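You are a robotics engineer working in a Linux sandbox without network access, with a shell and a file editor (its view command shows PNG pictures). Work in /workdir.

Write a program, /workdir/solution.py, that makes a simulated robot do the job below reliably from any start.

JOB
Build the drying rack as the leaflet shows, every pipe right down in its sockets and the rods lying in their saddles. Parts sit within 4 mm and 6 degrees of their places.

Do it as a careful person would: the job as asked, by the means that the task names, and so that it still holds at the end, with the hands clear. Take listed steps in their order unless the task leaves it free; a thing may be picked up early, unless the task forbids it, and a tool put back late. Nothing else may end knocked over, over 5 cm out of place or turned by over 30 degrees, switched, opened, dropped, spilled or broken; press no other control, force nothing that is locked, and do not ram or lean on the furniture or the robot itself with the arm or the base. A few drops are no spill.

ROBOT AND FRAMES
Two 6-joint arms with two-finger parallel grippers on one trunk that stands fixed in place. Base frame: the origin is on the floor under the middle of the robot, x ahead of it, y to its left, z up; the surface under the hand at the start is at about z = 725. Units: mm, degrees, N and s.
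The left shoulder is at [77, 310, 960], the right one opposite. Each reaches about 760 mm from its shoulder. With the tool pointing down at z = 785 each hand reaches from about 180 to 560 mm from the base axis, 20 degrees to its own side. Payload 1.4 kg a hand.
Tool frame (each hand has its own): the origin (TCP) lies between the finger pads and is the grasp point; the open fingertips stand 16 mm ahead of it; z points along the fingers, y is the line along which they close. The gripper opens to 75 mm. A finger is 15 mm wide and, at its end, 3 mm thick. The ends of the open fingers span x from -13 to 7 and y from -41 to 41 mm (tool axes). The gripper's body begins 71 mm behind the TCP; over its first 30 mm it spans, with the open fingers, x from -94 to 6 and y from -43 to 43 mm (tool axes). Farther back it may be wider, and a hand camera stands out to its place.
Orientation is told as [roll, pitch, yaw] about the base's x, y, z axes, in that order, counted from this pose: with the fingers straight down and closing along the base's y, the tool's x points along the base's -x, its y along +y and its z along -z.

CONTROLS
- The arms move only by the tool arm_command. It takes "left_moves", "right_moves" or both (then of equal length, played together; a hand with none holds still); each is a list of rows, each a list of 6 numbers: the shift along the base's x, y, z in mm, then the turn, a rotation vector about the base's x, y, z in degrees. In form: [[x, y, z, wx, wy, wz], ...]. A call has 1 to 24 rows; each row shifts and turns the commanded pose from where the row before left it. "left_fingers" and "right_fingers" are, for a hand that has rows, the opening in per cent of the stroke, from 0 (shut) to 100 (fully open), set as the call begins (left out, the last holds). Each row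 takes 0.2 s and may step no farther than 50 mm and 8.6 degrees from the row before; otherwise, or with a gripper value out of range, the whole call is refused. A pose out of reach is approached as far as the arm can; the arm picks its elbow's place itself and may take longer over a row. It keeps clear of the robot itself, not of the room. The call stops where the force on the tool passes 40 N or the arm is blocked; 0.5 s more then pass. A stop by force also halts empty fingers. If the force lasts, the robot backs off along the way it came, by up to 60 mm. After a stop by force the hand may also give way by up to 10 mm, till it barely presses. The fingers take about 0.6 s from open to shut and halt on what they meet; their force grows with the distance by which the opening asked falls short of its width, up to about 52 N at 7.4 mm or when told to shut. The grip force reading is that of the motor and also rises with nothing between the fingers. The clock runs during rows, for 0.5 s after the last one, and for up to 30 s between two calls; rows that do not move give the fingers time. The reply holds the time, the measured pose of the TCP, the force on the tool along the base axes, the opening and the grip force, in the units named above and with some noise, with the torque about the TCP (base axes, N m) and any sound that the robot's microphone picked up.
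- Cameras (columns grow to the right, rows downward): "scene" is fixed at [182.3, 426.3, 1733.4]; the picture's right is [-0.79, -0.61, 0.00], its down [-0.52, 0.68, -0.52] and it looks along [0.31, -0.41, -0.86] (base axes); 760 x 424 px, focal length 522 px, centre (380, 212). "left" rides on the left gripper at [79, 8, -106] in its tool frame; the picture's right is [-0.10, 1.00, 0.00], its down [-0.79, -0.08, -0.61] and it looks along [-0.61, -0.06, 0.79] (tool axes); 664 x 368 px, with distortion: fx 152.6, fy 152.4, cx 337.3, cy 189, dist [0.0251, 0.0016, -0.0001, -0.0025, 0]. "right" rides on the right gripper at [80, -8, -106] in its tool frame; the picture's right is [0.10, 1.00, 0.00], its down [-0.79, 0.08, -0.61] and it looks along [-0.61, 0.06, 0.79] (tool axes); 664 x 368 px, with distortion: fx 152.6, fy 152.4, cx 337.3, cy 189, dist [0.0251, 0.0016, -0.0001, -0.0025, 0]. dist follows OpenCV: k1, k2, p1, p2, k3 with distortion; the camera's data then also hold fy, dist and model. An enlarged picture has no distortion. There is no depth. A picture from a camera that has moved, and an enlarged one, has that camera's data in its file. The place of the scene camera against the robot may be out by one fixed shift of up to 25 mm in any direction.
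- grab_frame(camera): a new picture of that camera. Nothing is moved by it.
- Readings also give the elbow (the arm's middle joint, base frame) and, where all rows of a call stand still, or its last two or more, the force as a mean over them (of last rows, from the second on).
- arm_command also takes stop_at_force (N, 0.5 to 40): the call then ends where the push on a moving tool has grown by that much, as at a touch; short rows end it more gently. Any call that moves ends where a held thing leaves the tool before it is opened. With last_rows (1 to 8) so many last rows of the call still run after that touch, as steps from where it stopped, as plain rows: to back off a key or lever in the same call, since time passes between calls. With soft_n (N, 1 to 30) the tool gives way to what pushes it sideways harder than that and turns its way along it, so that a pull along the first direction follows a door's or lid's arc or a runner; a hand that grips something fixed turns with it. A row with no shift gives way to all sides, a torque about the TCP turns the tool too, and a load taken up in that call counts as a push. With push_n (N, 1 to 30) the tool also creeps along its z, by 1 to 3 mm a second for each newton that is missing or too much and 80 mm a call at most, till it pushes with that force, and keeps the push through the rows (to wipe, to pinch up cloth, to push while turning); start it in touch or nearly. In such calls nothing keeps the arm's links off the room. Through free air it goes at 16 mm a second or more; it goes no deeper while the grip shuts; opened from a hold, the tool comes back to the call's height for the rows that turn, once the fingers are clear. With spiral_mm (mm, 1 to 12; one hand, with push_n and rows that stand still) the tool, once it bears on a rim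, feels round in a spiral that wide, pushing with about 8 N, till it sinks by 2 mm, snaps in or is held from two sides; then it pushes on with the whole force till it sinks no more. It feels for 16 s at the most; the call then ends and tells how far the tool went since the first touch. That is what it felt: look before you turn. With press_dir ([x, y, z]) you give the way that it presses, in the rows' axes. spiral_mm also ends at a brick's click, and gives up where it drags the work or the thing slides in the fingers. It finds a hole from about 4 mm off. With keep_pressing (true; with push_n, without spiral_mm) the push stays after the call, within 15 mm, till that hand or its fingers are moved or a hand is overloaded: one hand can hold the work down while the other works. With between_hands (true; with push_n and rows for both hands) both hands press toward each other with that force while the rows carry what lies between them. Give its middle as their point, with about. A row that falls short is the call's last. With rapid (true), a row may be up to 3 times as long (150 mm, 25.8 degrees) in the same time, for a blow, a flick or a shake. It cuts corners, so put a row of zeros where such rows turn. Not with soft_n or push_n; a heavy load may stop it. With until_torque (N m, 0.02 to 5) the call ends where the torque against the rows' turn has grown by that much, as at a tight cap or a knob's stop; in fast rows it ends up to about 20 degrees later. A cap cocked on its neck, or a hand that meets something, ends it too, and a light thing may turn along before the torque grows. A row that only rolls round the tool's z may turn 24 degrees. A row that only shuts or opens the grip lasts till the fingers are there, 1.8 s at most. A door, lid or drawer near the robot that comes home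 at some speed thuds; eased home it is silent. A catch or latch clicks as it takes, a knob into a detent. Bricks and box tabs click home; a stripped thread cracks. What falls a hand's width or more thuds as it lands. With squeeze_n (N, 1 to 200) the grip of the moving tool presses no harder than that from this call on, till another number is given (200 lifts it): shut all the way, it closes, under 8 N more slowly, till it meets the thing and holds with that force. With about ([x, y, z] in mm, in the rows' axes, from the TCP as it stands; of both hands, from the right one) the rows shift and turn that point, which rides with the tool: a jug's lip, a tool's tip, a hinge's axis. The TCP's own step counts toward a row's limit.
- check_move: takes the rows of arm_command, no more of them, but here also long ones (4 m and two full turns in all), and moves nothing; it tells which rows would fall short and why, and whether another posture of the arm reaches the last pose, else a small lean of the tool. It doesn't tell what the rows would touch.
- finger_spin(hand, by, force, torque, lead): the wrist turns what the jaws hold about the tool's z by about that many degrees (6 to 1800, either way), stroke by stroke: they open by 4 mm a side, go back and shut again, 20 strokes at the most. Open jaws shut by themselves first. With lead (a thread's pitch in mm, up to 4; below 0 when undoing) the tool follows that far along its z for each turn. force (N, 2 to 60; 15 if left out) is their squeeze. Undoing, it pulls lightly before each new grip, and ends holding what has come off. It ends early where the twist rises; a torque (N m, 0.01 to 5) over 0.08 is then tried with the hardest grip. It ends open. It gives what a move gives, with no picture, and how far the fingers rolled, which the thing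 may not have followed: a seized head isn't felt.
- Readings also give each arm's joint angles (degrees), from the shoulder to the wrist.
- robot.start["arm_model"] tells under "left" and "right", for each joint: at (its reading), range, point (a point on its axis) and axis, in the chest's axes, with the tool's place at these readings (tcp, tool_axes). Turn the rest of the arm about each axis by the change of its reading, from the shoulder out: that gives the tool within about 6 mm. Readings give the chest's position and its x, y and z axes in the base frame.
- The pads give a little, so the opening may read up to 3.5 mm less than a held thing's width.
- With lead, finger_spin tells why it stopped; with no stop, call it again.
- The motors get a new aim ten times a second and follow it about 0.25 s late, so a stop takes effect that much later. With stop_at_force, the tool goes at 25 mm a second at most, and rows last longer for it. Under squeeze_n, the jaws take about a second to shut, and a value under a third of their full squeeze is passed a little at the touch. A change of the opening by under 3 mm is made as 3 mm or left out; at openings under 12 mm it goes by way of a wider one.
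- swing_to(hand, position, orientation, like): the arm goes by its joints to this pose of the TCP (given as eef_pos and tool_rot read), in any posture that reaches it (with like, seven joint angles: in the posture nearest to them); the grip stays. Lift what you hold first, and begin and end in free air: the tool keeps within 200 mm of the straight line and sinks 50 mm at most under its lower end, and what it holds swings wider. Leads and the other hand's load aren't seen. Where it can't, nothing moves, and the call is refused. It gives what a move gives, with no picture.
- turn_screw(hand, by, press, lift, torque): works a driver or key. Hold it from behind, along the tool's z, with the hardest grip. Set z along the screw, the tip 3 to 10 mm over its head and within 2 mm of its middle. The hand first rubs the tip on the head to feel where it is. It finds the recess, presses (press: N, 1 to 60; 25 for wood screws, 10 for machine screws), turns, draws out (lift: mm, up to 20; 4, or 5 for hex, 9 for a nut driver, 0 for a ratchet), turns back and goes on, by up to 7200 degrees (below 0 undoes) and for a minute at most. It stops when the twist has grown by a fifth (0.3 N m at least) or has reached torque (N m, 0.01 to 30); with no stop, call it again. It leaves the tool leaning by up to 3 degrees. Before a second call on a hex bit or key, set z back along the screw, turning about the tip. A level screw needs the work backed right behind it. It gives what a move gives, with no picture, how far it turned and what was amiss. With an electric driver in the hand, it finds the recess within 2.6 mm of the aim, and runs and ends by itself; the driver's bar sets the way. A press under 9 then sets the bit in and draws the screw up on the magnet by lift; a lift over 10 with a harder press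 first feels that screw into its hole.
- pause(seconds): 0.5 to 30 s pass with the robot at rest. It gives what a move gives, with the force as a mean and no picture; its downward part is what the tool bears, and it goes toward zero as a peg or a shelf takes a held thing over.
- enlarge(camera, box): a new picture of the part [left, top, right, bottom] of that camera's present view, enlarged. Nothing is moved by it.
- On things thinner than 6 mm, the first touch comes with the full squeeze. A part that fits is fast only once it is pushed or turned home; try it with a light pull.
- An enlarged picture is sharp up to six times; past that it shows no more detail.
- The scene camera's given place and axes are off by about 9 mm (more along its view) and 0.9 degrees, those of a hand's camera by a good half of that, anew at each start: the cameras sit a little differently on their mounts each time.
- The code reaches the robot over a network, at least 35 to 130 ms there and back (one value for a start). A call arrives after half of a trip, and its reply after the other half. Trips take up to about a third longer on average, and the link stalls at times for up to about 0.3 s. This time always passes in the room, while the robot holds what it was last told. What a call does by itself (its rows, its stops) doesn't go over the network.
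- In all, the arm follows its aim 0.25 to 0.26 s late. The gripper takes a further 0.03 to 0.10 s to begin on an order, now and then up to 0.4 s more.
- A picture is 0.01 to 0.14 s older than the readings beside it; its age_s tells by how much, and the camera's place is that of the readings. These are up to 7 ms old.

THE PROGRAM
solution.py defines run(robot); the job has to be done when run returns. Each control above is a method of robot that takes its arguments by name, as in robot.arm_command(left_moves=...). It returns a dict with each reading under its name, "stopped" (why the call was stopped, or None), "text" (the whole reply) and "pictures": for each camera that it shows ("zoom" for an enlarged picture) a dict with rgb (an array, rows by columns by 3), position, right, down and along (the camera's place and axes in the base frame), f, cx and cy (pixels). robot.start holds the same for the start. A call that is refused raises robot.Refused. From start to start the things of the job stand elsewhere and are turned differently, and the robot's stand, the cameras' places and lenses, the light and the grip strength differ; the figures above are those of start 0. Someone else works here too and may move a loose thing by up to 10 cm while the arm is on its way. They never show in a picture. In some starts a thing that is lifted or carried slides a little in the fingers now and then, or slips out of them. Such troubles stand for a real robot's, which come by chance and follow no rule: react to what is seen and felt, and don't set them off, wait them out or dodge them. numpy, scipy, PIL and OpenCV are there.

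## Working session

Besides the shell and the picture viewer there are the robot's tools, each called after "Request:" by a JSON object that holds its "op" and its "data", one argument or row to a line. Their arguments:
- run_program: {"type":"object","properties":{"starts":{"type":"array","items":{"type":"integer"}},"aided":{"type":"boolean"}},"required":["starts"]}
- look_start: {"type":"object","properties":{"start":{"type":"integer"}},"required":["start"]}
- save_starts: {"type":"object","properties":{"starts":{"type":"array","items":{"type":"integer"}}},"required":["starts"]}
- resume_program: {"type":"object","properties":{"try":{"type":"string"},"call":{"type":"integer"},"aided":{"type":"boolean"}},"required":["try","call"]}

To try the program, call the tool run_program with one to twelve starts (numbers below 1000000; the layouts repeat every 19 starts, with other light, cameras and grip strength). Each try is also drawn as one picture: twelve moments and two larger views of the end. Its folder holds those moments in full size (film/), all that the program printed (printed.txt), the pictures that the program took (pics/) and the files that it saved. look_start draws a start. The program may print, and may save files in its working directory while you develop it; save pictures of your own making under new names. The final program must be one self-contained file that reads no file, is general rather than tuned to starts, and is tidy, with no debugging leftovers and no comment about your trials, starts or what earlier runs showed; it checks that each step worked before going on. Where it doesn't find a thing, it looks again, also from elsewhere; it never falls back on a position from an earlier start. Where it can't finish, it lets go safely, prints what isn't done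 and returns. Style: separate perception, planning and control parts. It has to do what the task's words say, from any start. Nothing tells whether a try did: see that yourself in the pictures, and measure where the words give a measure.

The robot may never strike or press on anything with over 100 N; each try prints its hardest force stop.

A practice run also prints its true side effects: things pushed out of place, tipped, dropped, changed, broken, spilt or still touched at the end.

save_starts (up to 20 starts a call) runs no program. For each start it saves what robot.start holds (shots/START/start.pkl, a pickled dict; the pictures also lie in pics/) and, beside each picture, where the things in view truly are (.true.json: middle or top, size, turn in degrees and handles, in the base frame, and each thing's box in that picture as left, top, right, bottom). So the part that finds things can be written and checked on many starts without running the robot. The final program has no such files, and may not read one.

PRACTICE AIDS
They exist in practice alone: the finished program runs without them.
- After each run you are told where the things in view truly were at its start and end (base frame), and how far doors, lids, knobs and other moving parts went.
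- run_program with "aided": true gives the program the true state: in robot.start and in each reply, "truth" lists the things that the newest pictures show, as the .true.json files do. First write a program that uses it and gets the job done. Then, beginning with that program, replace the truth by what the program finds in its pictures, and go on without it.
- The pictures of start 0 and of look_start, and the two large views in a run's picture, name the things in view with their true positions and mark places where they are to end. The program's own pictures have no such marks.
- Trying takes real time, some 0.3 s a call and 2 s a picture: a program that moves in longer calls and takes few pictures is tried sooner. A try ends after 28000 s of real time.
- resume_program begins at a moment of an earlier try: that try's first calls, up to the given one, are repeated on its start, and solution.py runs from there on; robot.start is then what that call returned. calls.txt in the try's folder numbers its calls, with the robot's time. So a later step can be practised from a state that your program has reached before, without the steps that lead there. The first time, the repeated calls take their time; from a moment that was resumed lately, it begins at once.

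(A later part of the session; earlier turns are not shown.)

```bash
cd /workdir; ls src tmp bak | head -100; cat src/k_job.py
```

```text
bak:
src1
src10
src10b
src2
src3
src4
src5
src6
src7
src8
src9

src:
a_geom.py
b_shapes.py
c_parts.py
d_kin.py
e_vision.py
f_world.py
g_eyes.py
i_plan.py
j_control.py
k_job.py

tmp:
a.png
an1.py
an10.py
an11.py
an12.py
an13.py
an14.py
an2.py
an3.py
an4.py
an5.py
an6.py
an7.py
an8.py
an9.py
b.png
body1.py
cap.py
dev.py
dig.sh
dims.py
ed.py
exp1.py
exp10.py
exp2.py
exp3.py
exp4.py
exp5.py
exp6.py
exp7.py
exp8.py
exp9.py
f2.py
fake.py
fits.pkl
foc.py
foc2.py
foc3.py
foc4.pkl
foc4.py
ins.py
kin0.py
lib.py
m.jpg
m.png
mont.py
o1.txt
o2.txt
p1.py
p2.py
plot.py
probe.py
room1.png
room1.py
room2.py
sc0.png
sc12.png
sc18.png
sc6.png
se1.py
se2.py
se2_0.pkl
se2_7.pkl
se3.py
se4.py
se4_0.png
se4_9.png
se5.py
se6.py
se7.py
se8.py
st.py
t1.py
t10.py
# ======================================================================================
# Skills: looking round, picking up and fitting parts, each with its checks.
# ======================================================================================

class Failed(Exception):
    """A step did not work out."""


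class Lost(Failed):
    """A part is not where it should be."""

    def __init__(self, part):
        super().__init__(f"the {part.kind.name} is not where it should be")
        self.point = part.pose()[:3, 3] * (1, 1, 0) + EZ * TABLE


class Worker:
    HOVER = 7.0
    ASIDES = [(0, 0), (0, 0), (2, 0), (-2, 0), (0, 2), (0, -2)]   # aims for one try after another at a mouth
    SPOTS = [np.array([x, y, TABLE]) for y in (110, -110, 330, -330, 530, -530) for x in (370, 580)]

    def __init__(self, robot):
        self.world = World(robot.start)
        self.eyes = Eyes(robot, self.world)
        self.finder = Finder(self.eyes)
        self.arms = {side: Arm(robot, hand) for side, hand in self.world.hands.items()}
        self.parked, self.calibrated, self.goal = set(), set(), None

    def other(self, arm):
        return self.arms["left" if arm.side == "right" else "right"]

    def go(self, arm, T, alone=True, **options):
        """Travels to a tool pose by a clear way; if alone, the other arm makes room first."""
        if alone:
            self.park(self.other(arm))
        self.parked.discard(arm)
        balls, part = gripper_balls(options.get("opening", arm.hand.width), arm.side), self.world.held(arm.hand)
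        if part:
            balls = np.vstack([balls, placed_balls(part.T, part.kind.balls)])
        corners = find_way(Room(self.world, arm.side), T, balls)
        if corners is None:
            raise Failed("no clear way")
        arm.travel(corners, **options)
        if np.linalg.norm(arm.hand.pose()[:3, 3] - T[:3, 3]) > 14:
            arm.travel([arm.hand.q, corners[-1]])
        if np.linalg.norm(arm.hand.pose()[:3, 3] - T[:3, 3]) > 25:
            raise Failed("the arm fell short")

    def park(self, arm):
        if arm not in self.parked:
            middle = self.world.base.pose()[:3, 3] if self.world.base else (470, 30, TABLE)
            focus = np.vstack([square(middle + EZ * z, half) for z in (0, 150) for half in (40, 120)])
            self.go(arm, rest_pose(self.world, arm.side, focus), alone=False)
            self.parked.add(arm)

    def go_to_view(self, arm, point, distance, before, opening=STROKE):
        """Takes a hand's camera to where it sees a point, from another side than those in the list before."""
        self.park(self.other(arm))
        room = Room(self.world, arm.side, floor=TABLE + 140)
        options = itertools.chain.from_iterable(views(room, point, distance + more, before)[:3] for more in (0, 60, 120))
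        for T in itertools.islice(options, 6):
            try:
                self.go(arm, T, opening=opening)
            except Failed:
                continue
            before.append(unit(point - arm.hand.camera.pose()[:3, 3]))
            return True
        return False

    def free_arm(self, point):
        """The empty-handed arm that is nearest to a point, ready for use."""
        arms = [arm for arm in self.arms.values() if not self.world.held(arm.hand)]
        arm = min(arms, key=lambda a: abs(a.kin.points[0, 1] - point[1]))
        self.calibrate(arm)
        return arm

    def calibrate(self, arm):
        """Learns how a hand and its camera truly stand, from its fingers and from the base."""
        seen, before = 0, []
        for opening in (STROKE, 35, 50, STROKE, 35):
            if arm not in self.calibrated and self.go_to_view(arm, self.world.base.pose()[:3, 3], 390, before, opening):
                fingers = self.eyes.see_fingers(arm.side)
                base, = self.eyes.look(arm.side, [self.world.base])
                if base is False:
                    self.finder.scan(arm.side, square(self.world.base.pose()[:3, 3], 250))
                seen += bool(fingers and base)
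                if seen == 2:
                    self.calibrated.add(arm)
        if arm not in self.calibrated:
            raise Failed(f"the {arm.side} hand's camera could not be calibrated")

    def find_base(self):
        middle = np.array([470, 30, TABLE])
        self.finder.scan("scene", square(middle, 300))
        if self.world.base is None:
            for arm in self.arms.values():
                self.park(arm)
            self.finder.scan("scene", square(middle, 300))
        for spot in self.SPOTS[:8]:
            arm = self.arms["left" if spot[1] > 0 else "right"]
            if self.world.base is None and self.go_to_view(arm, spot, 430, []):
                self.eyes.see_fingers(arm.side)
                self.finder.scan(arm.side, square(spot, 250))
        if self.world.base is None:
            raise Failed("the base was not found")

    def survey(self):
        """Looks round until every part of the kit, as it is laid out, has been seen from two sides."""
        world, spots, tried = self.world, list(self.SPOTS), {}
        for y in (0, 400, -400):
            if world.lacking(1):
                self.finder.scan("scene", square((470, y, TABLE), 260), world.lacking(1))
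        for _ in range(40):
            unsure = [b for b in world.loose() if len(b.seen_from) < 2 and len(tried.setdefault(b, [])) < 2]
            if not world.lacking(2) or not (unsure or spots):
                break
            point, before = (unsure[0].pose()[:3, 3], tried[unsure[0]]) if unsure else (spots.pop(0), [])
            arm = self.free_arm(point)
            if self.go_to_view(arm, point, 400, before):
                self.finder.scan(arm.side, square(point, 190), world.lacking(2))
            else:
                before.append(EZ)
        for body in world.loose():
            if not body.seen_from or len(body.seen_from) < 2 and body.kind not in world.lacking(2):
                world.forget(body)
        world.mark_table()

    def search_all(self, near):
        for kind in self.world.lacking(1):
            self.search(kind, near)

    def search(self, kind, near):
        """Looks for stray parts of a kind, however they lie: from several sides near a point, then all round."""
        world, sides, refuted = self.world, [], []
        spots = sorted(self.SPOTS, key=lambda spot: np.linalg.norm(spot - near))
        for point, before in [(near, sides), (near, None), (near, sides), (near, sides)] + [(spot, []) for spot in spots]:
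            if kind not in world.lacking(1):
                break
            arm = self.free_arm(point)
            if before is not None and not self.go_to_view(arm, point, 400, before):
                continue
            camera = "scene" if before is None else arm.side
            picture = self.finder.scan(camera, square(point, 220), [LONG] * (world.block is None))
            for T, root in self.finder.sightings(picture, kind, near)[:KIT[kind]]:
                fresh = all(np.linalg.norm((T - X)[:3, 3]) > 8 for X in refuted)
                if fresh and kind in world.lacking(1) and not self.confirm(world.new(kind.shape, T, root, None, kind)):
                    refuted.append(T)

    def confirm(self, part):
        """Tells whether a loose part is truly there, from close views from different sides; forgets it if not."""
        before, verdicts = [], []
        for _ in range(4):
            point = part.pose()[:3, 3]
            arm = self.free_arm(point)
            if not self.go_to_view(arm, point, 330, before):
                break
            verdicts.append(self.finder.witness(arm.side, part))
            if sum(filter(None, verdicts)) >= 3 and (2 in verdicts or not part.kind.spins):
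                return True
            if verdicts.count(0) == 2:
                break
        self.world.forget(part)
        return False

    def see_part(self, arm, part):
        """Locates a part that is to be picked up; fails if it has gone or has moved too far for the plan to hold."""
        points = part.kind.balls[:, :3]
        before = apply(part.pose(), points)
        if self.eyes.look(arm.side, [part], margin=20) == [False]:
            self.world.forget(part)
            raise Lost(part)
        if np.linalg.norm(apply(part.pose(), points) - before, axis=1).max() > 12:
            raise Failed(f"the {part.kind.name} has moved")

    def pick(self, arm, part, grip):
        """Takes hold of a part with the tool at the pose grip in its frame, and lifts it clear."""
        self.calibrate(arm)
        T = self.goal = part.pose() @ grip
        self.go(arm, shifted(T, way_out(T) * 50), opening=open_width(part.kind))
        arm.feel()
        for distance, speed in ((22, 50), (0, 40)):
            self.see_part(arm, part)
            T = part.pose() @ grip
            arm.follow(arm.line(shifted(T, way_out(T) * distance), speed), hold=2)
        if arm.trim(T, np.diag(1 / np.array([3, 1.0, 3, 2 * DEG, 3 * DEG, 2 * DEG])) @ both(T[:3, :3].T), 5) > 3.5:
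            raise Failed(f"the hand did not get round the {part.kind.name}")
        arm.grip(0, rows=6)
        self.world.take_hold(arm.hand, part)
        self.check_hold(arm)
        if self.world.over_base(part):
            arm.ease_up(35)
        else:
            arm.relax()
            arm.follow(arm.line(shifted(arm.hand.pose(), EZ * 35), 40), hold=2)
        self.check_hold(arm)
        self.eyes.look(arm.side, [part])

    def check_hold(self, arm):
        """Fails if the jaws' opening shows that they do not hold the part that they should."""
        part = self.world.held(arm.hand)
        if part and not -4.5 < arm.hand.width - 2 * part.kind.radius < 2:
            self.world.forget(part)
            raise Lost(part)

    def watch(self, arm, joint, scene=False):
        """Locates the base, the carriers and the held part in a picture of where they meet."""
        self.check_hold(arm)
        bodies, points = [self.world.base] + joint.carriers + [joint.part], joint.surroundings()
        seen = self.eyes.look(arm.side, bodies, points)
        if scene and self.eyes.shown("scene", np.vstack([points, *[joint.mouths()] * 8])) > 0.4:
            seen = [a or b or a for a, b in zip(seen, self.eyes.look("scene", bodies, points))]
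        if False in seen:
            raise Failed("a joint could not be seen")

    def insert(self, arm, place, T):
        """Sets the held part into its place, which it has with the tool at about T, and presses it home."""
        world, part = self.world, self.world.held(arm.hand)
        joint, self.goal = Joint(world, part, place), T
        place.home = inv(world.base.pose()) @ T @ part.T
        self.go(arm, joint.tool(25))
        arm.feel()
        for aside in np.array(self.ASIDES) * ((2.5, 1.5) if part.kind is ROD else 1):
            world.loosen(part, world.doubt(part) * 0.25)
            for carrier in joint.carriers:
                world.loosen(carrier, spread((0.4, 0.4, 0), 0.4))
            self.watch(arm, joint, scene=True)
            arm.follow(arm.line(joint.hover(self.HOVER, aside)[0], 30), hold=2)
            for _ in range(2):
                self.watch(arm, joint)
                T, weights, rate = joint.hover(self.HOVER, aside)
                far = np.linalg.norm(weights @ difference(T, arm.hand.pose())) > 6
                if far:
                    arm.follow(arm.line(T, 30), hold=2)
                miss = arm.trim(T, weights, 7)
                if miss < 2 and not far:
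                    break
            if miss < 4 and self.lower(arm, joint, rate):
                if part.kind is ROD:
                    self.centre(arm, joint)
                return joint
            arm.ease_up(22 - joint.gaps()[:, 2].min())
            if miss > 2:
                arm.feel()
        raise Failed(f"the {part.kind.name} did not go in")

    def lower(self, arm, joint, rate):
        """Lowers a hovering part, works it in and presses it home; tells whether it is in so far that it may be let go."""
        depth = joint.place.depth
        arm.dip(rate * (joint.gaps()[:, 2].mean() + 7))
        self.work_in(arm, joint, 5.5, ((3, None), (5, "shiver"), (5, "rock"), (6, "shiver")))
        if not joint.deeper_than(3.5):
            return False
        for reached, goal in ((5.5, depth - 7), (depth / 2 - 2, depth + 1)):
            if joint.deeper_than(reached) and not joint.deeper_than(goal - 2):
                arm.follow(arm.line(joint.tool(-goal), 25))
        arm.press(6, joint.sticking_point())
        self.work_in(arm, joint, depth - 3, ((6, "shiver"), (7, "shiver"), (7, "rock"), (9, "shiver"), (11, "shiver"))[
            :5 if joint.part.kind is not ROD else 2])
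        arm.relax()
        self.watch(arm, joint, scene=not joint.deeper_than(depth - 5))
        return joint.deeper_than(0.45 * depth) and not joint.deeper_than(depth + 7)

    def centre(self, arm, joint):
        """Slides a rod along its saddles to its place over the base."""
        T = joint.part.pose()
        miss = (self.world.base.pose() @ joint.place.home - T)[:3, 3] @ T[:3, 2]
        if abs(miss) > 1.2:
            goal = shifted(arm.hand.pose(), T[:3, 2] * np.clip(miss, -3, 3))
            arm.trim(goal, np.diag(1 / np.array([0.9, 0.9, 2, DEG, DEG, 0.6 * DEG])), 4)
            arm.relax()

    def work_in(self, arm, joint, depth, presses):
        """Presses on a part, with one force and wiggle after the other, until it is that deep in."""
        for force, wiggle in presses:
            if joint.in_line() and not joint.deeper_than(depth):
                point = joint.sticking_point()
                arm.press(force, point, {"shiver": arm.shiver(), "rock": arm.rock(point, 3.5 * DEG), None: []}[wiggle])

    def let_go(self, arm):
        """Opens the jaws and backs them off the part."""
        part = self.world.held(arm.hand)
        self.world.attach(part, None)
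        arm.grip(open_width(part.kind))
        T = arm.hand.pose()
        arm.follow(arm.line(shifted(T, way_out(T) * 50), 50), hold=2)

    def set_down(self, arm):
        """Lays the held part on a free spot of the table."""
        part = self.world.held(arm.hand)
        found = resting_place(self.world, part)
        if found is None:
            raise Failed(f"there is no room to put the {part.kind.name} down")
        self.goal, rest = found
        self.go(arm, shifted(self.goal, EZ * 30))
        arm.feel()
        arm.follow(arm.line(shifted(self.goal, -EZ * 3), 20), hold=2)
        arm.relax()
        self.let_go(arm)
        lying = shifted(part.pose(), EZ * (rest[2, 3] - part.pose()[2, 3]))
        self.world.put(part, None, lying, spread((7, 7, 1.5), (2, 2, 5)))

    def back_off(self, arm):
        """Takes a hand that was interrupted at work up and away from what is near it."""
        arm.relax()
        part, T = self.world.held(arm.hand), arm.hand.pose()
        if not part and arm.hand.width < 28:
            arm.grip(35)
        up = shifted(T, (EZ if part else way_out(T)) * 45)
        if T[2, 3] < 1040 and np.isfinite(strain(arm.hand, up, 0)):
            arm.follow(arm.line(up, 40), hold=2)


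# ======================================================================================
# The job: the leaflet's steps in their order.
# ======================================================================================

class Job:
    MISHAPS = 20

    def __init__(self, robot):
        self.worker = Worker(robot)
        self.world, self.eyes, self.arms = self.worker.world, self.worker.eyes, self.worker.arms
        self.target, self.tries, self.surveyed = None, 0, False

    def holding_arm(self):
        return next((arm for arm in self.arms.values() if self.world.held(arm.hand)), None)

    def fetch(self, step):
        """Picks up a part for a place of this step."""
        world, kind = self.world, step[0].kind
        move = next_move(world, step)
        if move is None:
            for part in world.loose(kind):
                self.worker.confirm(part)
            self.worker.search(kind, world.base.pose()[:3, 3])
            move = next_move(world, step) or tight_move(world, step)
        if move is None:
            raise Failed(f"no {kind.name} can be found and reached")
        self.target, self.tries = move.place, 0
        self.worker.pick(self.arms[move.side], move.part, move.grip)

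    def fit(self, arm, step):
        """Fits the held part into the place meant for it, else into another of the step; or lays it down for a new grip."""
        worker, world, part = self.worker, self.world, self.world.held(arm.hand)
        self.tries += 1
        for place in sorted(step, key=lambda place: place is not self.target):
            found = place.part is None and place.kind is part.kind and held_at(world, part, world.base.pose() @ place.T)
            if found and self.tries <= 3:
                seat = worker.insert(arm, place, found[1]).seat()
                worker.let_go(arm)
                world.seat(part, place, seat)
                return self.verify(arm, place)
        worker.set_down(arm)

    def seen_seated(self, name, places):
        """Tells for each place whether a camera sees its part in it; None where it cannot tell."""
        parts = [place.part for place in places]
        points = np.vstack([apply(part.pose(), part.shape.corners) for part in parts])
        if name == "scene" and self.eyes.shown(name, points) < 0.4:
            return [None] * len(places)
        for part in parts:
            self.world.loosen(part, spread((1.5 * (part.kind is ROD), 0, 2.5), 0))
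        seen = self.eyes.look(name, [self.world.base] + parts, points)[1:]
        verdicts = [found and place.holds(place.part.T) for found, place in zip(seen, places)]
        for place, verdict in zip(places, verdicts):
            if verdict is not False:
                self.world.settle(place)
        return verdicts

    def verify(self, arm, place):
        """Checks that a part sits in its place, from up to three sides; empties the place if it does not."""
        part, before = place.part, []
        verdicts = self.seen_seated(arm.side, [place])
        if True not in verdicts:
            verdicts += self.seen_seated("scene", [place])
        for _ in range(2):
            if True not in verdicts and self.worker.go_to_view(arm, part.pose()[:3, 3], 330, before):
                verdicts += self.seen_seated(arm.side, [place])
        if True not in verdicts and verdicts.count(False) > 1:
            if place.holds(part.T):
                self.world.forget(part)
                raise Lost(part)
            self.world.attach(part, None)
            place.strict = False
            raise Failed(f"the {part.kind.name} does not sit right")

    def inspect(self):
        """Looks over all that has been built."""
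        places = [place for place in self.world.places() if place.part]
        middle = self.world.base.pose()[:3, 3] + EZ * 80
        arm = self.worker.free_arm(middle)
        if self.worker.go_to_view(arm, middle, 400, []):
            self.worker.finder.scan(arm.side, square(middle, 200))
            for place, seated in zip(places, self.seen_seated(arm.side, places) if places else []):
                if seated is False or seated is None and self.target and place in self.target.carriers:
                    self.verify(arm, place)
                place.strict = False

    def recover(self, trouble):
        """Backs the hands off and finds out how things stand."""
        worker = self.worker
        if worker.goal is not None and not isinstance(trouble, Lost):
            self.world.bad_poses.append(worker.goal)
        worker.goal = None
        for arm in self.arms.values():
            if arm not in worker.parked:
                try:
                    worker.check_hold(arm)
                except Lost as loss:
                    trouble = loss
                worker.back_off(arm)
        if self.surveyed and isinstance(trouble, Lost):
            worker.search_all(trouble.point)
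        if self.surveyed and self.tries:
            self.inspect()

    def build(self):
        if not self.surveyed:
            self.worker.find_base()
            self.worker.survey()
            self.surveyed = True
            self.worker.search_all(self.world.base.pose()[:3, 3])
        for _ in range(3 * len(self.world.places())):
            step, arm = self.world.present_step(), self.holding_arm()
            if step is None:
                return self.inspect()
            if arm is None:
                self.fetch(step)
            else:
                self.fit(arm, step)
                if step[0].kind is ROD and self.world.present_step() not in (step, None):
                    self.inspect()

    def finish(self):
        """Empties the hands, takes them clear, and tells what is not done."""
        for arm in self.arms.values():
            for action in (self.worker.set_down, self.worker.park):
                try:
                    if action == self.worker.park or self.world.held(arm.hand):
                        action(arm)
                except (Failed, Stopped) as trouble:
                    print(f"The {arm.side} arm could not finish: {trouble}.")
        missing = collections.Counter(place.kind.name for place in self.world.places() if place.part is None)
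        listed = ", ".join(f"{count} x {name}" for name, count in missing.items())
        print(f"Not fitted: {listed}." if missing else "The rack is built.")

    def run(self):
        trouble = None
        for _ in range(self.MISHAPS):
            try:
                if trouble:
                    self.recover(trouble)
                self.build()
                break
            except (Failed, Stopped) as error:
                trouble = error
                print(f"Trouble: {trouble}.")
        self.finish()


def run(robot):
    Job(robot).run()
```

```bash
cd /workdir; cat src/i_plan.py
```

```text
# ======================================================================================
# Planning: grips, views and ways that the arms reach and that keep clear of everything.
# ======================================================================================

def placed_balls(T, balls):
    """The balls as they lie for each of the poses T."""
    P = balls[:, :3] @ np.swapaxes(T[..., :3, :3], -1, -2) + T[..., None, :3, 3]
    return np.concatenate([P, np.broadcast_to(balls[:, 3:], P.shape[:-1] + (2,))], -1)


def slid(T, directions, distances):
    """For each of the poses T, that pose shifted along its direction by each of the distances."""
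    out = np.repeat(T[:, None], len(distances), 1)
    out[..., :3, 3] += np.reshape(directions, (-1, 1, 3)) * np.array(distances)[:, None]
    return out


def way_out(T):
    """The most upward direction in which open jaws at T can leave what is between them."""
    return unit(EZ - T[..., :3, 1] * T[..., 2:3, 1] - 0.05 * T[..., :3, 2])


def open_width(kind):
    return 2 * kind.radius + 14


class Room:
    """The obstacles for one hand as they are now, without some things."""

    def __init__(self, world, side, skip=(), floor=TABLE, other_arm=True):
        self.hand, self.floor, self.bad_poses = world.hands[side], floor, world.bad_poses
        other = world.hands["left" if side == "right" else "right"]
        solids = [(b.shape, b.pose()) for b in world.things if b not in skip and b.parent is not self.hand]
        solids += [(gripper_shape(STROKE, True), other.pose()), (arm_shape(other.joint_points()), np.eye(4))] * other_arm
        self.solids = [(shape, inv(T)) for shape, T in solids + world.fixtures()]

    def plus(self, shape, T):
        room = copy.copy(self)
        room.solids = self.solids + [(shape, inv(T))]
        return room

    def crowding(self, balls):
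        """For each ball: 0 if it has the room it wants, 1 if it touches something, more if it goes in."""
        flat = balls.reshape(-1, 5)
        centres, reach, gap = flat[:, :3], flat[:, 3] + flat[:, 4], flat[:, 2] - self.floor
        columns = np.ascontiguousarray(centres.T)
        for shape, back in self.solids:
            corners = apply(inv(back), shape.corners)
            near = np.flatnonzero(columns[2] - reach < corners[:, 2].max())
            for k in (0, 1):
                near = near[(columns[k, near] + reach[near] > corners[:, k].min())
                            & (columns[k, near] - reach[near] < corners[:, k].max())]
            if len(near):
                gap[near] = np.minimum(gap[near], shape.distance(apply(back, centres[near])))
        return np.maximum((reach - gap) / flat[:, 4], 0).reshape(balls.shape[:-1])

    def along(self, path, in_hand):
        """The worst crowding of the arm, and of the balls in its tool frame, at each of these joint readings."""
        balls = []
        for q in path:
            joints = self.hand.joint_points(q)
            links = np.vstack([np.linspace(joints[2], joints[3], 6)[2:], joints[4]])
            balls.append(np.vstack([placed_balls(self.hand.pose(q), in_hand), np.c_[links, np.tile((40, 20), (5, 1))]]))
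        return self.crowding(np.array(balls)).max(1)


def strain(hand, T, spare=6):
    """A cost for each of the tool poses T that grows toward the arm's limits, and is infinite within spare degrees."""
    q, stretch = hand.joints_for_many(T)
    free = np.minimum(q - hand.kin.usable[:, 0], hand.kin.usable[:, 1] - q) / DEG
    cost = (np.clip(1 - free / (20, 15, 45, 15, 40, 25), 0, None) ** 2).sum(-1) * 3
    return np.where((free.min(-1) > spare) & (stretch > 1), cost, np.inf)


@functools.cache
def grips_of(kind, depths):
    """Poses of the tool in the part's frame at which nothing but the pads touches the part, and their costs."""
    rows = list(itertools.product(kind.spots, range(0, 360, 10), [0] if kind.spins else range(0, 360, 10), depths))
    grips = np.array([pose((0, 0, spot), rot(EZ * spin * DEG) @ rot(EY * tilt * DEG)) @ pose((3, 0, -depth))
                      for spot, tilt, spin, depth in rows])
    spot, _, _, depth = np.array(rows).T
    costs = 0.06 * depth + (np.maximum(20 - (kind.half - spot), 0) / 8 if kind in (LONG, SHORT) else spot / 30)
    balls = gripper_balls(2 * kind.radius, "left")
    fine = np.array([(kind.shape.distance(P[:, :3]) - balls[:, 3] > np.where(balls[:, 2] > -60, -0.2, 8)).all()
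                     for P in placed_balls(grips, balls)])
    return grips[fine], costs[fine]


class Station:
    """The ways in which one hand can hold a part at one pose, with a cost for each grip and twin.

    In a tight spot, and where the grip is given, there is less choice, and so less room is asked for.
    """

    def __init__(self, room, kind, T, grip=None, tight=False):
        self.bare, self.room, self.kind = room, room.plus(kind.shape, T), kind
        grips, self.grip_costs = grips_of(kind, (8, 12) if tight else (1, 8)) if grip is None else (grip[None], np.zeros(1))
        self.spare, self.tightest = (0, 1.15) if tight or grip is not None else (6, 0.8)
        self.tools = T @ kind.twins[None] @ grips[:, None]
        lean = np.arccos(np.clip(-self.tools[..., 2, 2], -1, 1))
        self.costs = strain(room.hand, pose(EZ * 25) @ self.tools, self.spare)
        self.costs += (lean / (50 * DEG)) ** 2 + 2 * self.tools[..., 2, 1] ** 2
        for bad in room.bad_poses:
            self.costs += 2 * np.exp(-(((self.tools - bad) / (0.5, 0.5, 0.5, 50)) ** 2).sum((-1, -2)))
        self.checked = np.isinf(self.costs)

    def check(self, grips, twins):
        """Adds the cost of crowding on the way in and out, and on the way up with the part."""
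        T, hand = self.tools[grips, twins], self.room.hand
        ways, lifted = slid(T, way_out(T), (0, 12, 28, 50)), slid(T, EZ, (15, 35, 48))
        crowding = np.where(np.isinf(strain(hand, np.array([T, ways[:, -1], lifted[:, -1]]), self.spare).sum(0)), np.inf, 0)
        wide, shut = [gripper_balls(width, hand.side) for width in (open_width(self.kind), 2 * self.kind.radius)]
        for room, poses, balls in ((self.room, ways[:, :1], wide), (self.room, ways[:, 1:], wide), (self.bare, lifted, shut)):
            left = crowding < self.tightest
            if left.any():
                crowding[left] = np.maximum(crowding[left], room.crowding(placed_balls(poses[left], balls)).max((1, 2)))
        self.costs[grips, twins] += np.where(crowding < self.tightest, 5 * crowding ** 2, np.inf)
        self.checked[grips, twins] = True


def best_grip(stations, limit=np.inf):
    """The cheapest grip that serves at all stations: its cost and the tool's pose at each; or None."""
    own = stations[0].grip_costs
    while True:
        least = np.array([s.costs.min(1) for s in stations])
        total = own + least.sum(0)
        grip = total.argmin()
        if total[grip] >= limit:
            return None
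        twins = [s.costs[grip].argmin() for s in stations]
        if all(s.checked[grip, twin] for s, twin in zip(stations, twins)):
            return total[grip], [s.tools[grip, twin] for s, twin in zip(stations, twins)]
        for k, s in enumerate(stations):
            if not s.checked[grip, twins[k]]:
                others = own + np.delete(least, k, 0).sum(0)
                totals = np.where(s.checked, np.inf, s.costs + others[:, None]).ravel()
                batch = np.argsort(totals)[:80]
                s.check(*np.unravel_index(batch[np.isfinite(totals[batch])], s.costs.shape))


Move = collections.namedtuple("Move", "cost side part grip place")


def cheapest_move(world, kind, sources, place, tight=False):
    """The best way for one of the sources, each a part, its pose and an extra cost, to a place or just up."""
    best = Move(np.inf, None, None, None, place)
    for (part, T, extra), side in itertools.product(sources, world.hands):
        room = Room(world, side, [part, place and place.part], other_arm=False)
        stations = [Station(room, kind, T, tight=tight)]
        if np.isfinite(stations[0].costs).any():
            stations += [Station(room, kind, world.base.pose() @ place.T, tight=tight)] if place else []
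            found = best_grip(stations, best.cost - extra)
            if found:
                best = Move(found[0] + extra, side, part, inv(T) @ found[1][0], place)
    return best


def next_move(world, step):
    """The next move in a step of the leaflet. The farthest place comes first, and so does a part that is in the way.

    A place that is awkward to reach with any grip taken at the table is served by way of another place of the step.
    """
    kind = step[0].kind
    base, parts = world.base.pose(), world.loose(kind)
    sources = [(part, part.pose(), -3.0 * world.over_base(part)) for part in parts]
    shoulder = np.clip(np.mean([T[1, 3] for _, T, _ in sources] or [0]), -300, 300) * EY
    empty = [place for place in step if place.part is None]
    for place in sorted(empty, key=lambda place: -np.linalg.norm((base @ place.T)[:2, 3] - shoulder[:2])):
        best = cheapest_move(world, kind, sources, place)
        for stage in step:
            if stage is not place and best.cost > 4.5:
                first = cheapest_move(world, kind, sources, stage)
                staged = stage.part, stage.part.pose() if stage.part else base @ stage.T, 0
                second = cheapest_move(world, kind, [staged], place)
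                if first.cost + second.cost + 1.5 < best.cost:
                    best = (second if stage.part else first)._replace(cost=first.cost + second.cost + 1.5)
        if best.side:
            return best
    return None


def tight_move(world, step):
    """A move for a part that lies awkwardly: to a place with little room to spare, or else just up, to be laid down anew."""
    kind = step[0].kind
    sources = [(part, part.pose(), 0) for part in world.loose(kind)]
    for places in ([place for place in step if place.part is None], [None]):
        best = min([cheapest_move(world, kind, sources, place, True) for place in places], key=lambda move: move.cost)
        if best.side:
            return best
    return None


def held_at(world, part, T):
    """The cost and the tool's pose with which a held part is best set at the pose T, or at a twin of it; or None."""
    found = best_grip([Station(Room(world, part.parent.side, other_arm=False), part.kind, T, inv(part.T))])
    return found and (found[0], found[1][0])


def resting_place(world, part):
    """Where a held part is best laid down, on a free spot of the known table: the tool's pose and the part's; or None.

    If the fingers stand out below the part, it is let go from a little above the table.
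    """
    room, table, options = Room(world, part.parent.side, floor=0, other_arm=False), Hull(world.table_points), []
    for x, y, rest in itertools.product(range(200, 700, 35), range(-600, 600, 35), part.kind.rests):
        if rest.bare and table.distance(np.array([(x, y, TABLE)]))[0] < 0:
            for yaw in np.arange(0, rest.period + 1e-6, 30 * DEG):
                T = flat_pose(x, y, TABLE, yaw) @ rest.T
                balls = placed_balls(T, part.kind.balls)
                on_table = table.distance(balls[:, :3] * (1, 1, 0) + EZ * TABLE).max() < 0
                if on_table and room.crowding(balls + (0, 0, 0, 0, 8)).max() == 0:
                    options.append(T)
    options.sort(key=lambda T: np.linalg.norm(T[:3, 3] - room.hand.kin.points[0] - (330, 0, 0)))
    for height in (0, 9, 18):
        found = ((held_at(world, part, shifted(T, EZ * height)), T) for T in options if not height or abs(T[2, 2]) < 0.5)
        found = list(itertools.islice(((*way, T) for way, T in found if way), 12))
        if found:
            return min(found, key=lambda option: option[0])[1:]
    return None


def views(room, point, distance, before=()):
    """Clear tool poses from which the hand's camera sees a point, best first; unlike the view directions before."""
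    hand, sight = room.hand, np.array([-np.sin(14 * DEG), 0, np.cos(14 * DEG)])
    turns = np.array([rot(EZ * azimuth * DEG) @ rot(-EY * lean * DEG) @ TOOL_DOWN @ rot(EZ * roll * DEG)
                      for azimuth in range(-120, 121, 20) for lean in (0, 15, 30, 45, 60) for roll in (-40, 0, 40)])
    T = np.tile(np.eye(4), (len(turns), 1, 1))
    T[:, :3, :3], T[:, :3, 3] = turns, point - turns @ (sight * distance + hand.camera.T[:3, 3])
    costs = strain(hand, T) + (1 + turns[:, 2, 2]) * 2 + 0.3 * np.abs(hand.joints_for_many(T)[0] - hand.q).sum(1)
    for direction in before:
        costs += 4 * np.exp(-((turns @ sight - direction) ** 2).sum(1) / 0.2)
    costs[room.crowding(placed_balls(T, gripper_balls(STROKE, hand.side) + (0, 0, 0, 0, 25))).max(1) > 0] = np.inf
    return [T[i] for i in np.argsort(costs) if np.isfinite(costs[i])]


def raised(hand, q, rise):
    """Joint readings on the way straight up from q; where a joint nears its limit, the tool turns or is drawn in."""
    low, high = np.minimum(hand.kin.usable[:, 0] + 4 * DEG, q), np.maximum(hand.kin.usable[:, 1] - 4 * DEG, q)
    start, path, weights = hand.pose(q), [q], np.diag([0.5, 0.5, 1, 40, 40, 40])
    for height in np.linspace(0, rise, int(np.ceil(rise / 25)) + 1)[1:]:
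        for _ in range(2):
            miss = weights @ difference(shifted(start, EZ * height), hand.pose(q))
            q = q + lsq_linear(weights @ hand.kin.jacobian(q + hand.offsets), miss, (low - q, high - q), "bvls").x
        path.append(q)
    return path


def between(corners, hand, step):
    """Joint readings through the corners, about step mm of the tool's way apart."""
    path = []
    for a, b in zip(corners, corners[1:]):
        move = hand.kin.jacobian((a + b) / 2) @ (b - a)
        length = max(np.linalg.norm(move[:3]), 200 * np.linalg.norm(move[3:]), 150 * np.abs(b - a).max())
        path += list(np.linspace(a, b, int(length / step) + 2)[1:])
    return path


def worst_between(crowding):
    """The worst crowding on a way, but for the stretches that lead straight out of a tight start and into a tight end."""
    for _ in range(2):
        while len(crowding) > 1 and crowding[1] < crowding[0] - 0.04:
            crowding = crowding[1:]
        crowding = crowding[::-1]
    return crowding.max()


def find_way(room, goal, balls):
    """Corners of a clear way in joint space from where the hand is to the tool pose goal; or None."""
    hand = room.hand
    start, ends = hand.pose(), [hand.q, hand.joints_for(goal)]
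    wide = balls * (1, 1, 1, 1, 0) + (0, 0, 0, 0, 22)
    allowed = max(0.25, room.along(ends, balls).max() + 0.1)
    low, best = max(start[2, 3], goal[2, 3]), (0.9, None)
    for top in (None, low, low + 30, low + 60, low + 100, low + 150, low + 200):
        up, down = [[q] if top is None else raised(hand, q, top - T[2, 3]) for T, q in zip((start, goal), ends)]
        upright = room.along(ends + between(up, hand, 15) + between(down, hand, 15), balls).max()
        across = worst_between(room.along(up[-1:] + between([up[-1], down[-1]], hand, 15), wide))
        crowding = max(across, upright * (upright > allowed))
        if crowding < best[0]:
            best = crowding, up + down[::-1]
        if crowding < 0.1:
            break
    return best[1]


def rest_pose(world, side, focus):
    """A clear pose for an idle hand: drawn in, far from the base, and out of the scene camera's sight of focus."""
    hand, room, eye = world.hands[side], Room(world, side, floor=TABLE + 200), world.cameras["scene"].pose()[:3, 3]
    outward, balls, options = 1 if side == "left" else -1, gripper_balls(STROKE, side), []
    for turn, reach, lean in itertools.product(range(0, 61, 10), (230, 290), (0, 15)):
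        R = rot(EZ * outward * turn * DEG)
        T = pose(hand.kin.points[0] * (1, 1, 0) + R @ (reach, 0, 1030), R @ rot(-EY * lean * DEG) @ TOOL_DOWN)
        q = hand.joints_for(T)
        hidden = arm_shape(hand.joint_points(q)).hides(eye, focus, 20)
        hidden |= gripper_shape(STROKE, True).hides(apply(inv(T), eye), apply(inv(T), focus), 20)
        crowding = room.along([q], balls + (0, 0, 0, 0, 15))[0]
        options.append((strain(hand, T) + 30 * crowding + 3 * hidden.mean() - turn / 40, T))
    return min(options, key=lambda option: option[0])[1]


class Joint:
    """A held part and the place where it is to go: their geometry as now known."""

    def __init__(self, world, part, place):
        self.base, self.hand, self.part, self.place = world.base, part.parent, part, place
        self.carriers = [c.part for c in place.carriers if c]

    def mouths(self):
        """Where the sockets or saddles are, in the room."""
        frames = [c.part.pose() @ inv(c.home) if c else self.base.pose() for c in self.place.carriers]
        return np.array([apply(T, mouth) for T, mouth in zip(frames, self.place.mouths)])

    def seat(self):
        """The pose that the part is to have, given where its carriers are."""
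        base, mouths = self.base.pose(), self.mouths()
        drawn = apply(base, self.place.mouths)
        R = rot(turn_between(drawn[1] - drawn[0], mouths[1] - mouths[0])) if len(mouths) > 1 else np.eye(3)
        return pose(mouths.mean(0), R) @ pose(-drawn.mean(0)) @ base @ self.place.home

    def tool(self, height):
        """The tool's pose with the part's feet at that height over the mouths."""
        return shifted(self.seat() @ inv(self.part.T), EZ * (height + self.place.depth))

    def gaps(self):
        """From each mouth to the foot that is to enter it."""
        return apply(self.part.pose() @ inv(self.place.home), self.place.mouths - EZ * self.place.depth) - self.mouths()

    def in_line(self):
        return np.linalg.norm(self.gaps()[:, :2], axis=1).max() < 8

    def deeper_than(self, depth):
        """Whether every foot is that far down its mouth."""
        return self.in_line() and self.gaps()[:, 2].max() < -depth

    def sticking_point(self):
        """The point to press through: between the mouths, nearer to one whose foot lags behind."""
        shares = np.exp((self.gaps()[:, 2] - self.gaps()[:, 2].max()) / 5)
        return shares @ self.mouths() / shares.sum()

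    def surroundings(self):
        around = np.array(list(itertools.product((-35, 35), (-35, 35), (-25, 25))))
        return np.vstack([*(self.mouths()[:, None] + around), apply(self.part.pose(), self.part.shape.corners)])

    def hover(self, height, aside):
        """The tool's pose from which the shoulder joint alone lowers the part into its mouths, the weights of
        a miss from there, and that joint's turn per mm down."""
        hand, mouths = self.hand, self.mouths()
        entry = shifted(self.tool(-0.5), self.base.pose()[:3, :2] @ aside)
        q = hand.joints_for(entry)
        shoulder = hand.kin.jacobian(q + hand.offsets)[:, 1]
        levers = [lever_matrix(m - entry[:3, 3]) for m in mouths]
        rise = np.mean(levers, 0)[2]
        rate = -1 / (rise @ shoulder)
        landed = np.eye(6) + np.outer(shoulder, rise) * rate
        rows = [lever[:2] @ landed / (0.55 * len(mouths) ** 0.5) for lever in levers]
        rows += [landed[3:5] / (1.2 * DEG), [(levers[0] - levers[-1])[2] @ landed / 2.5, rise / (0.5 * height)]]
        q[1] -= rate * (height + 0.5)
        return hand.pose(q), np.vstack(rows), rate
```

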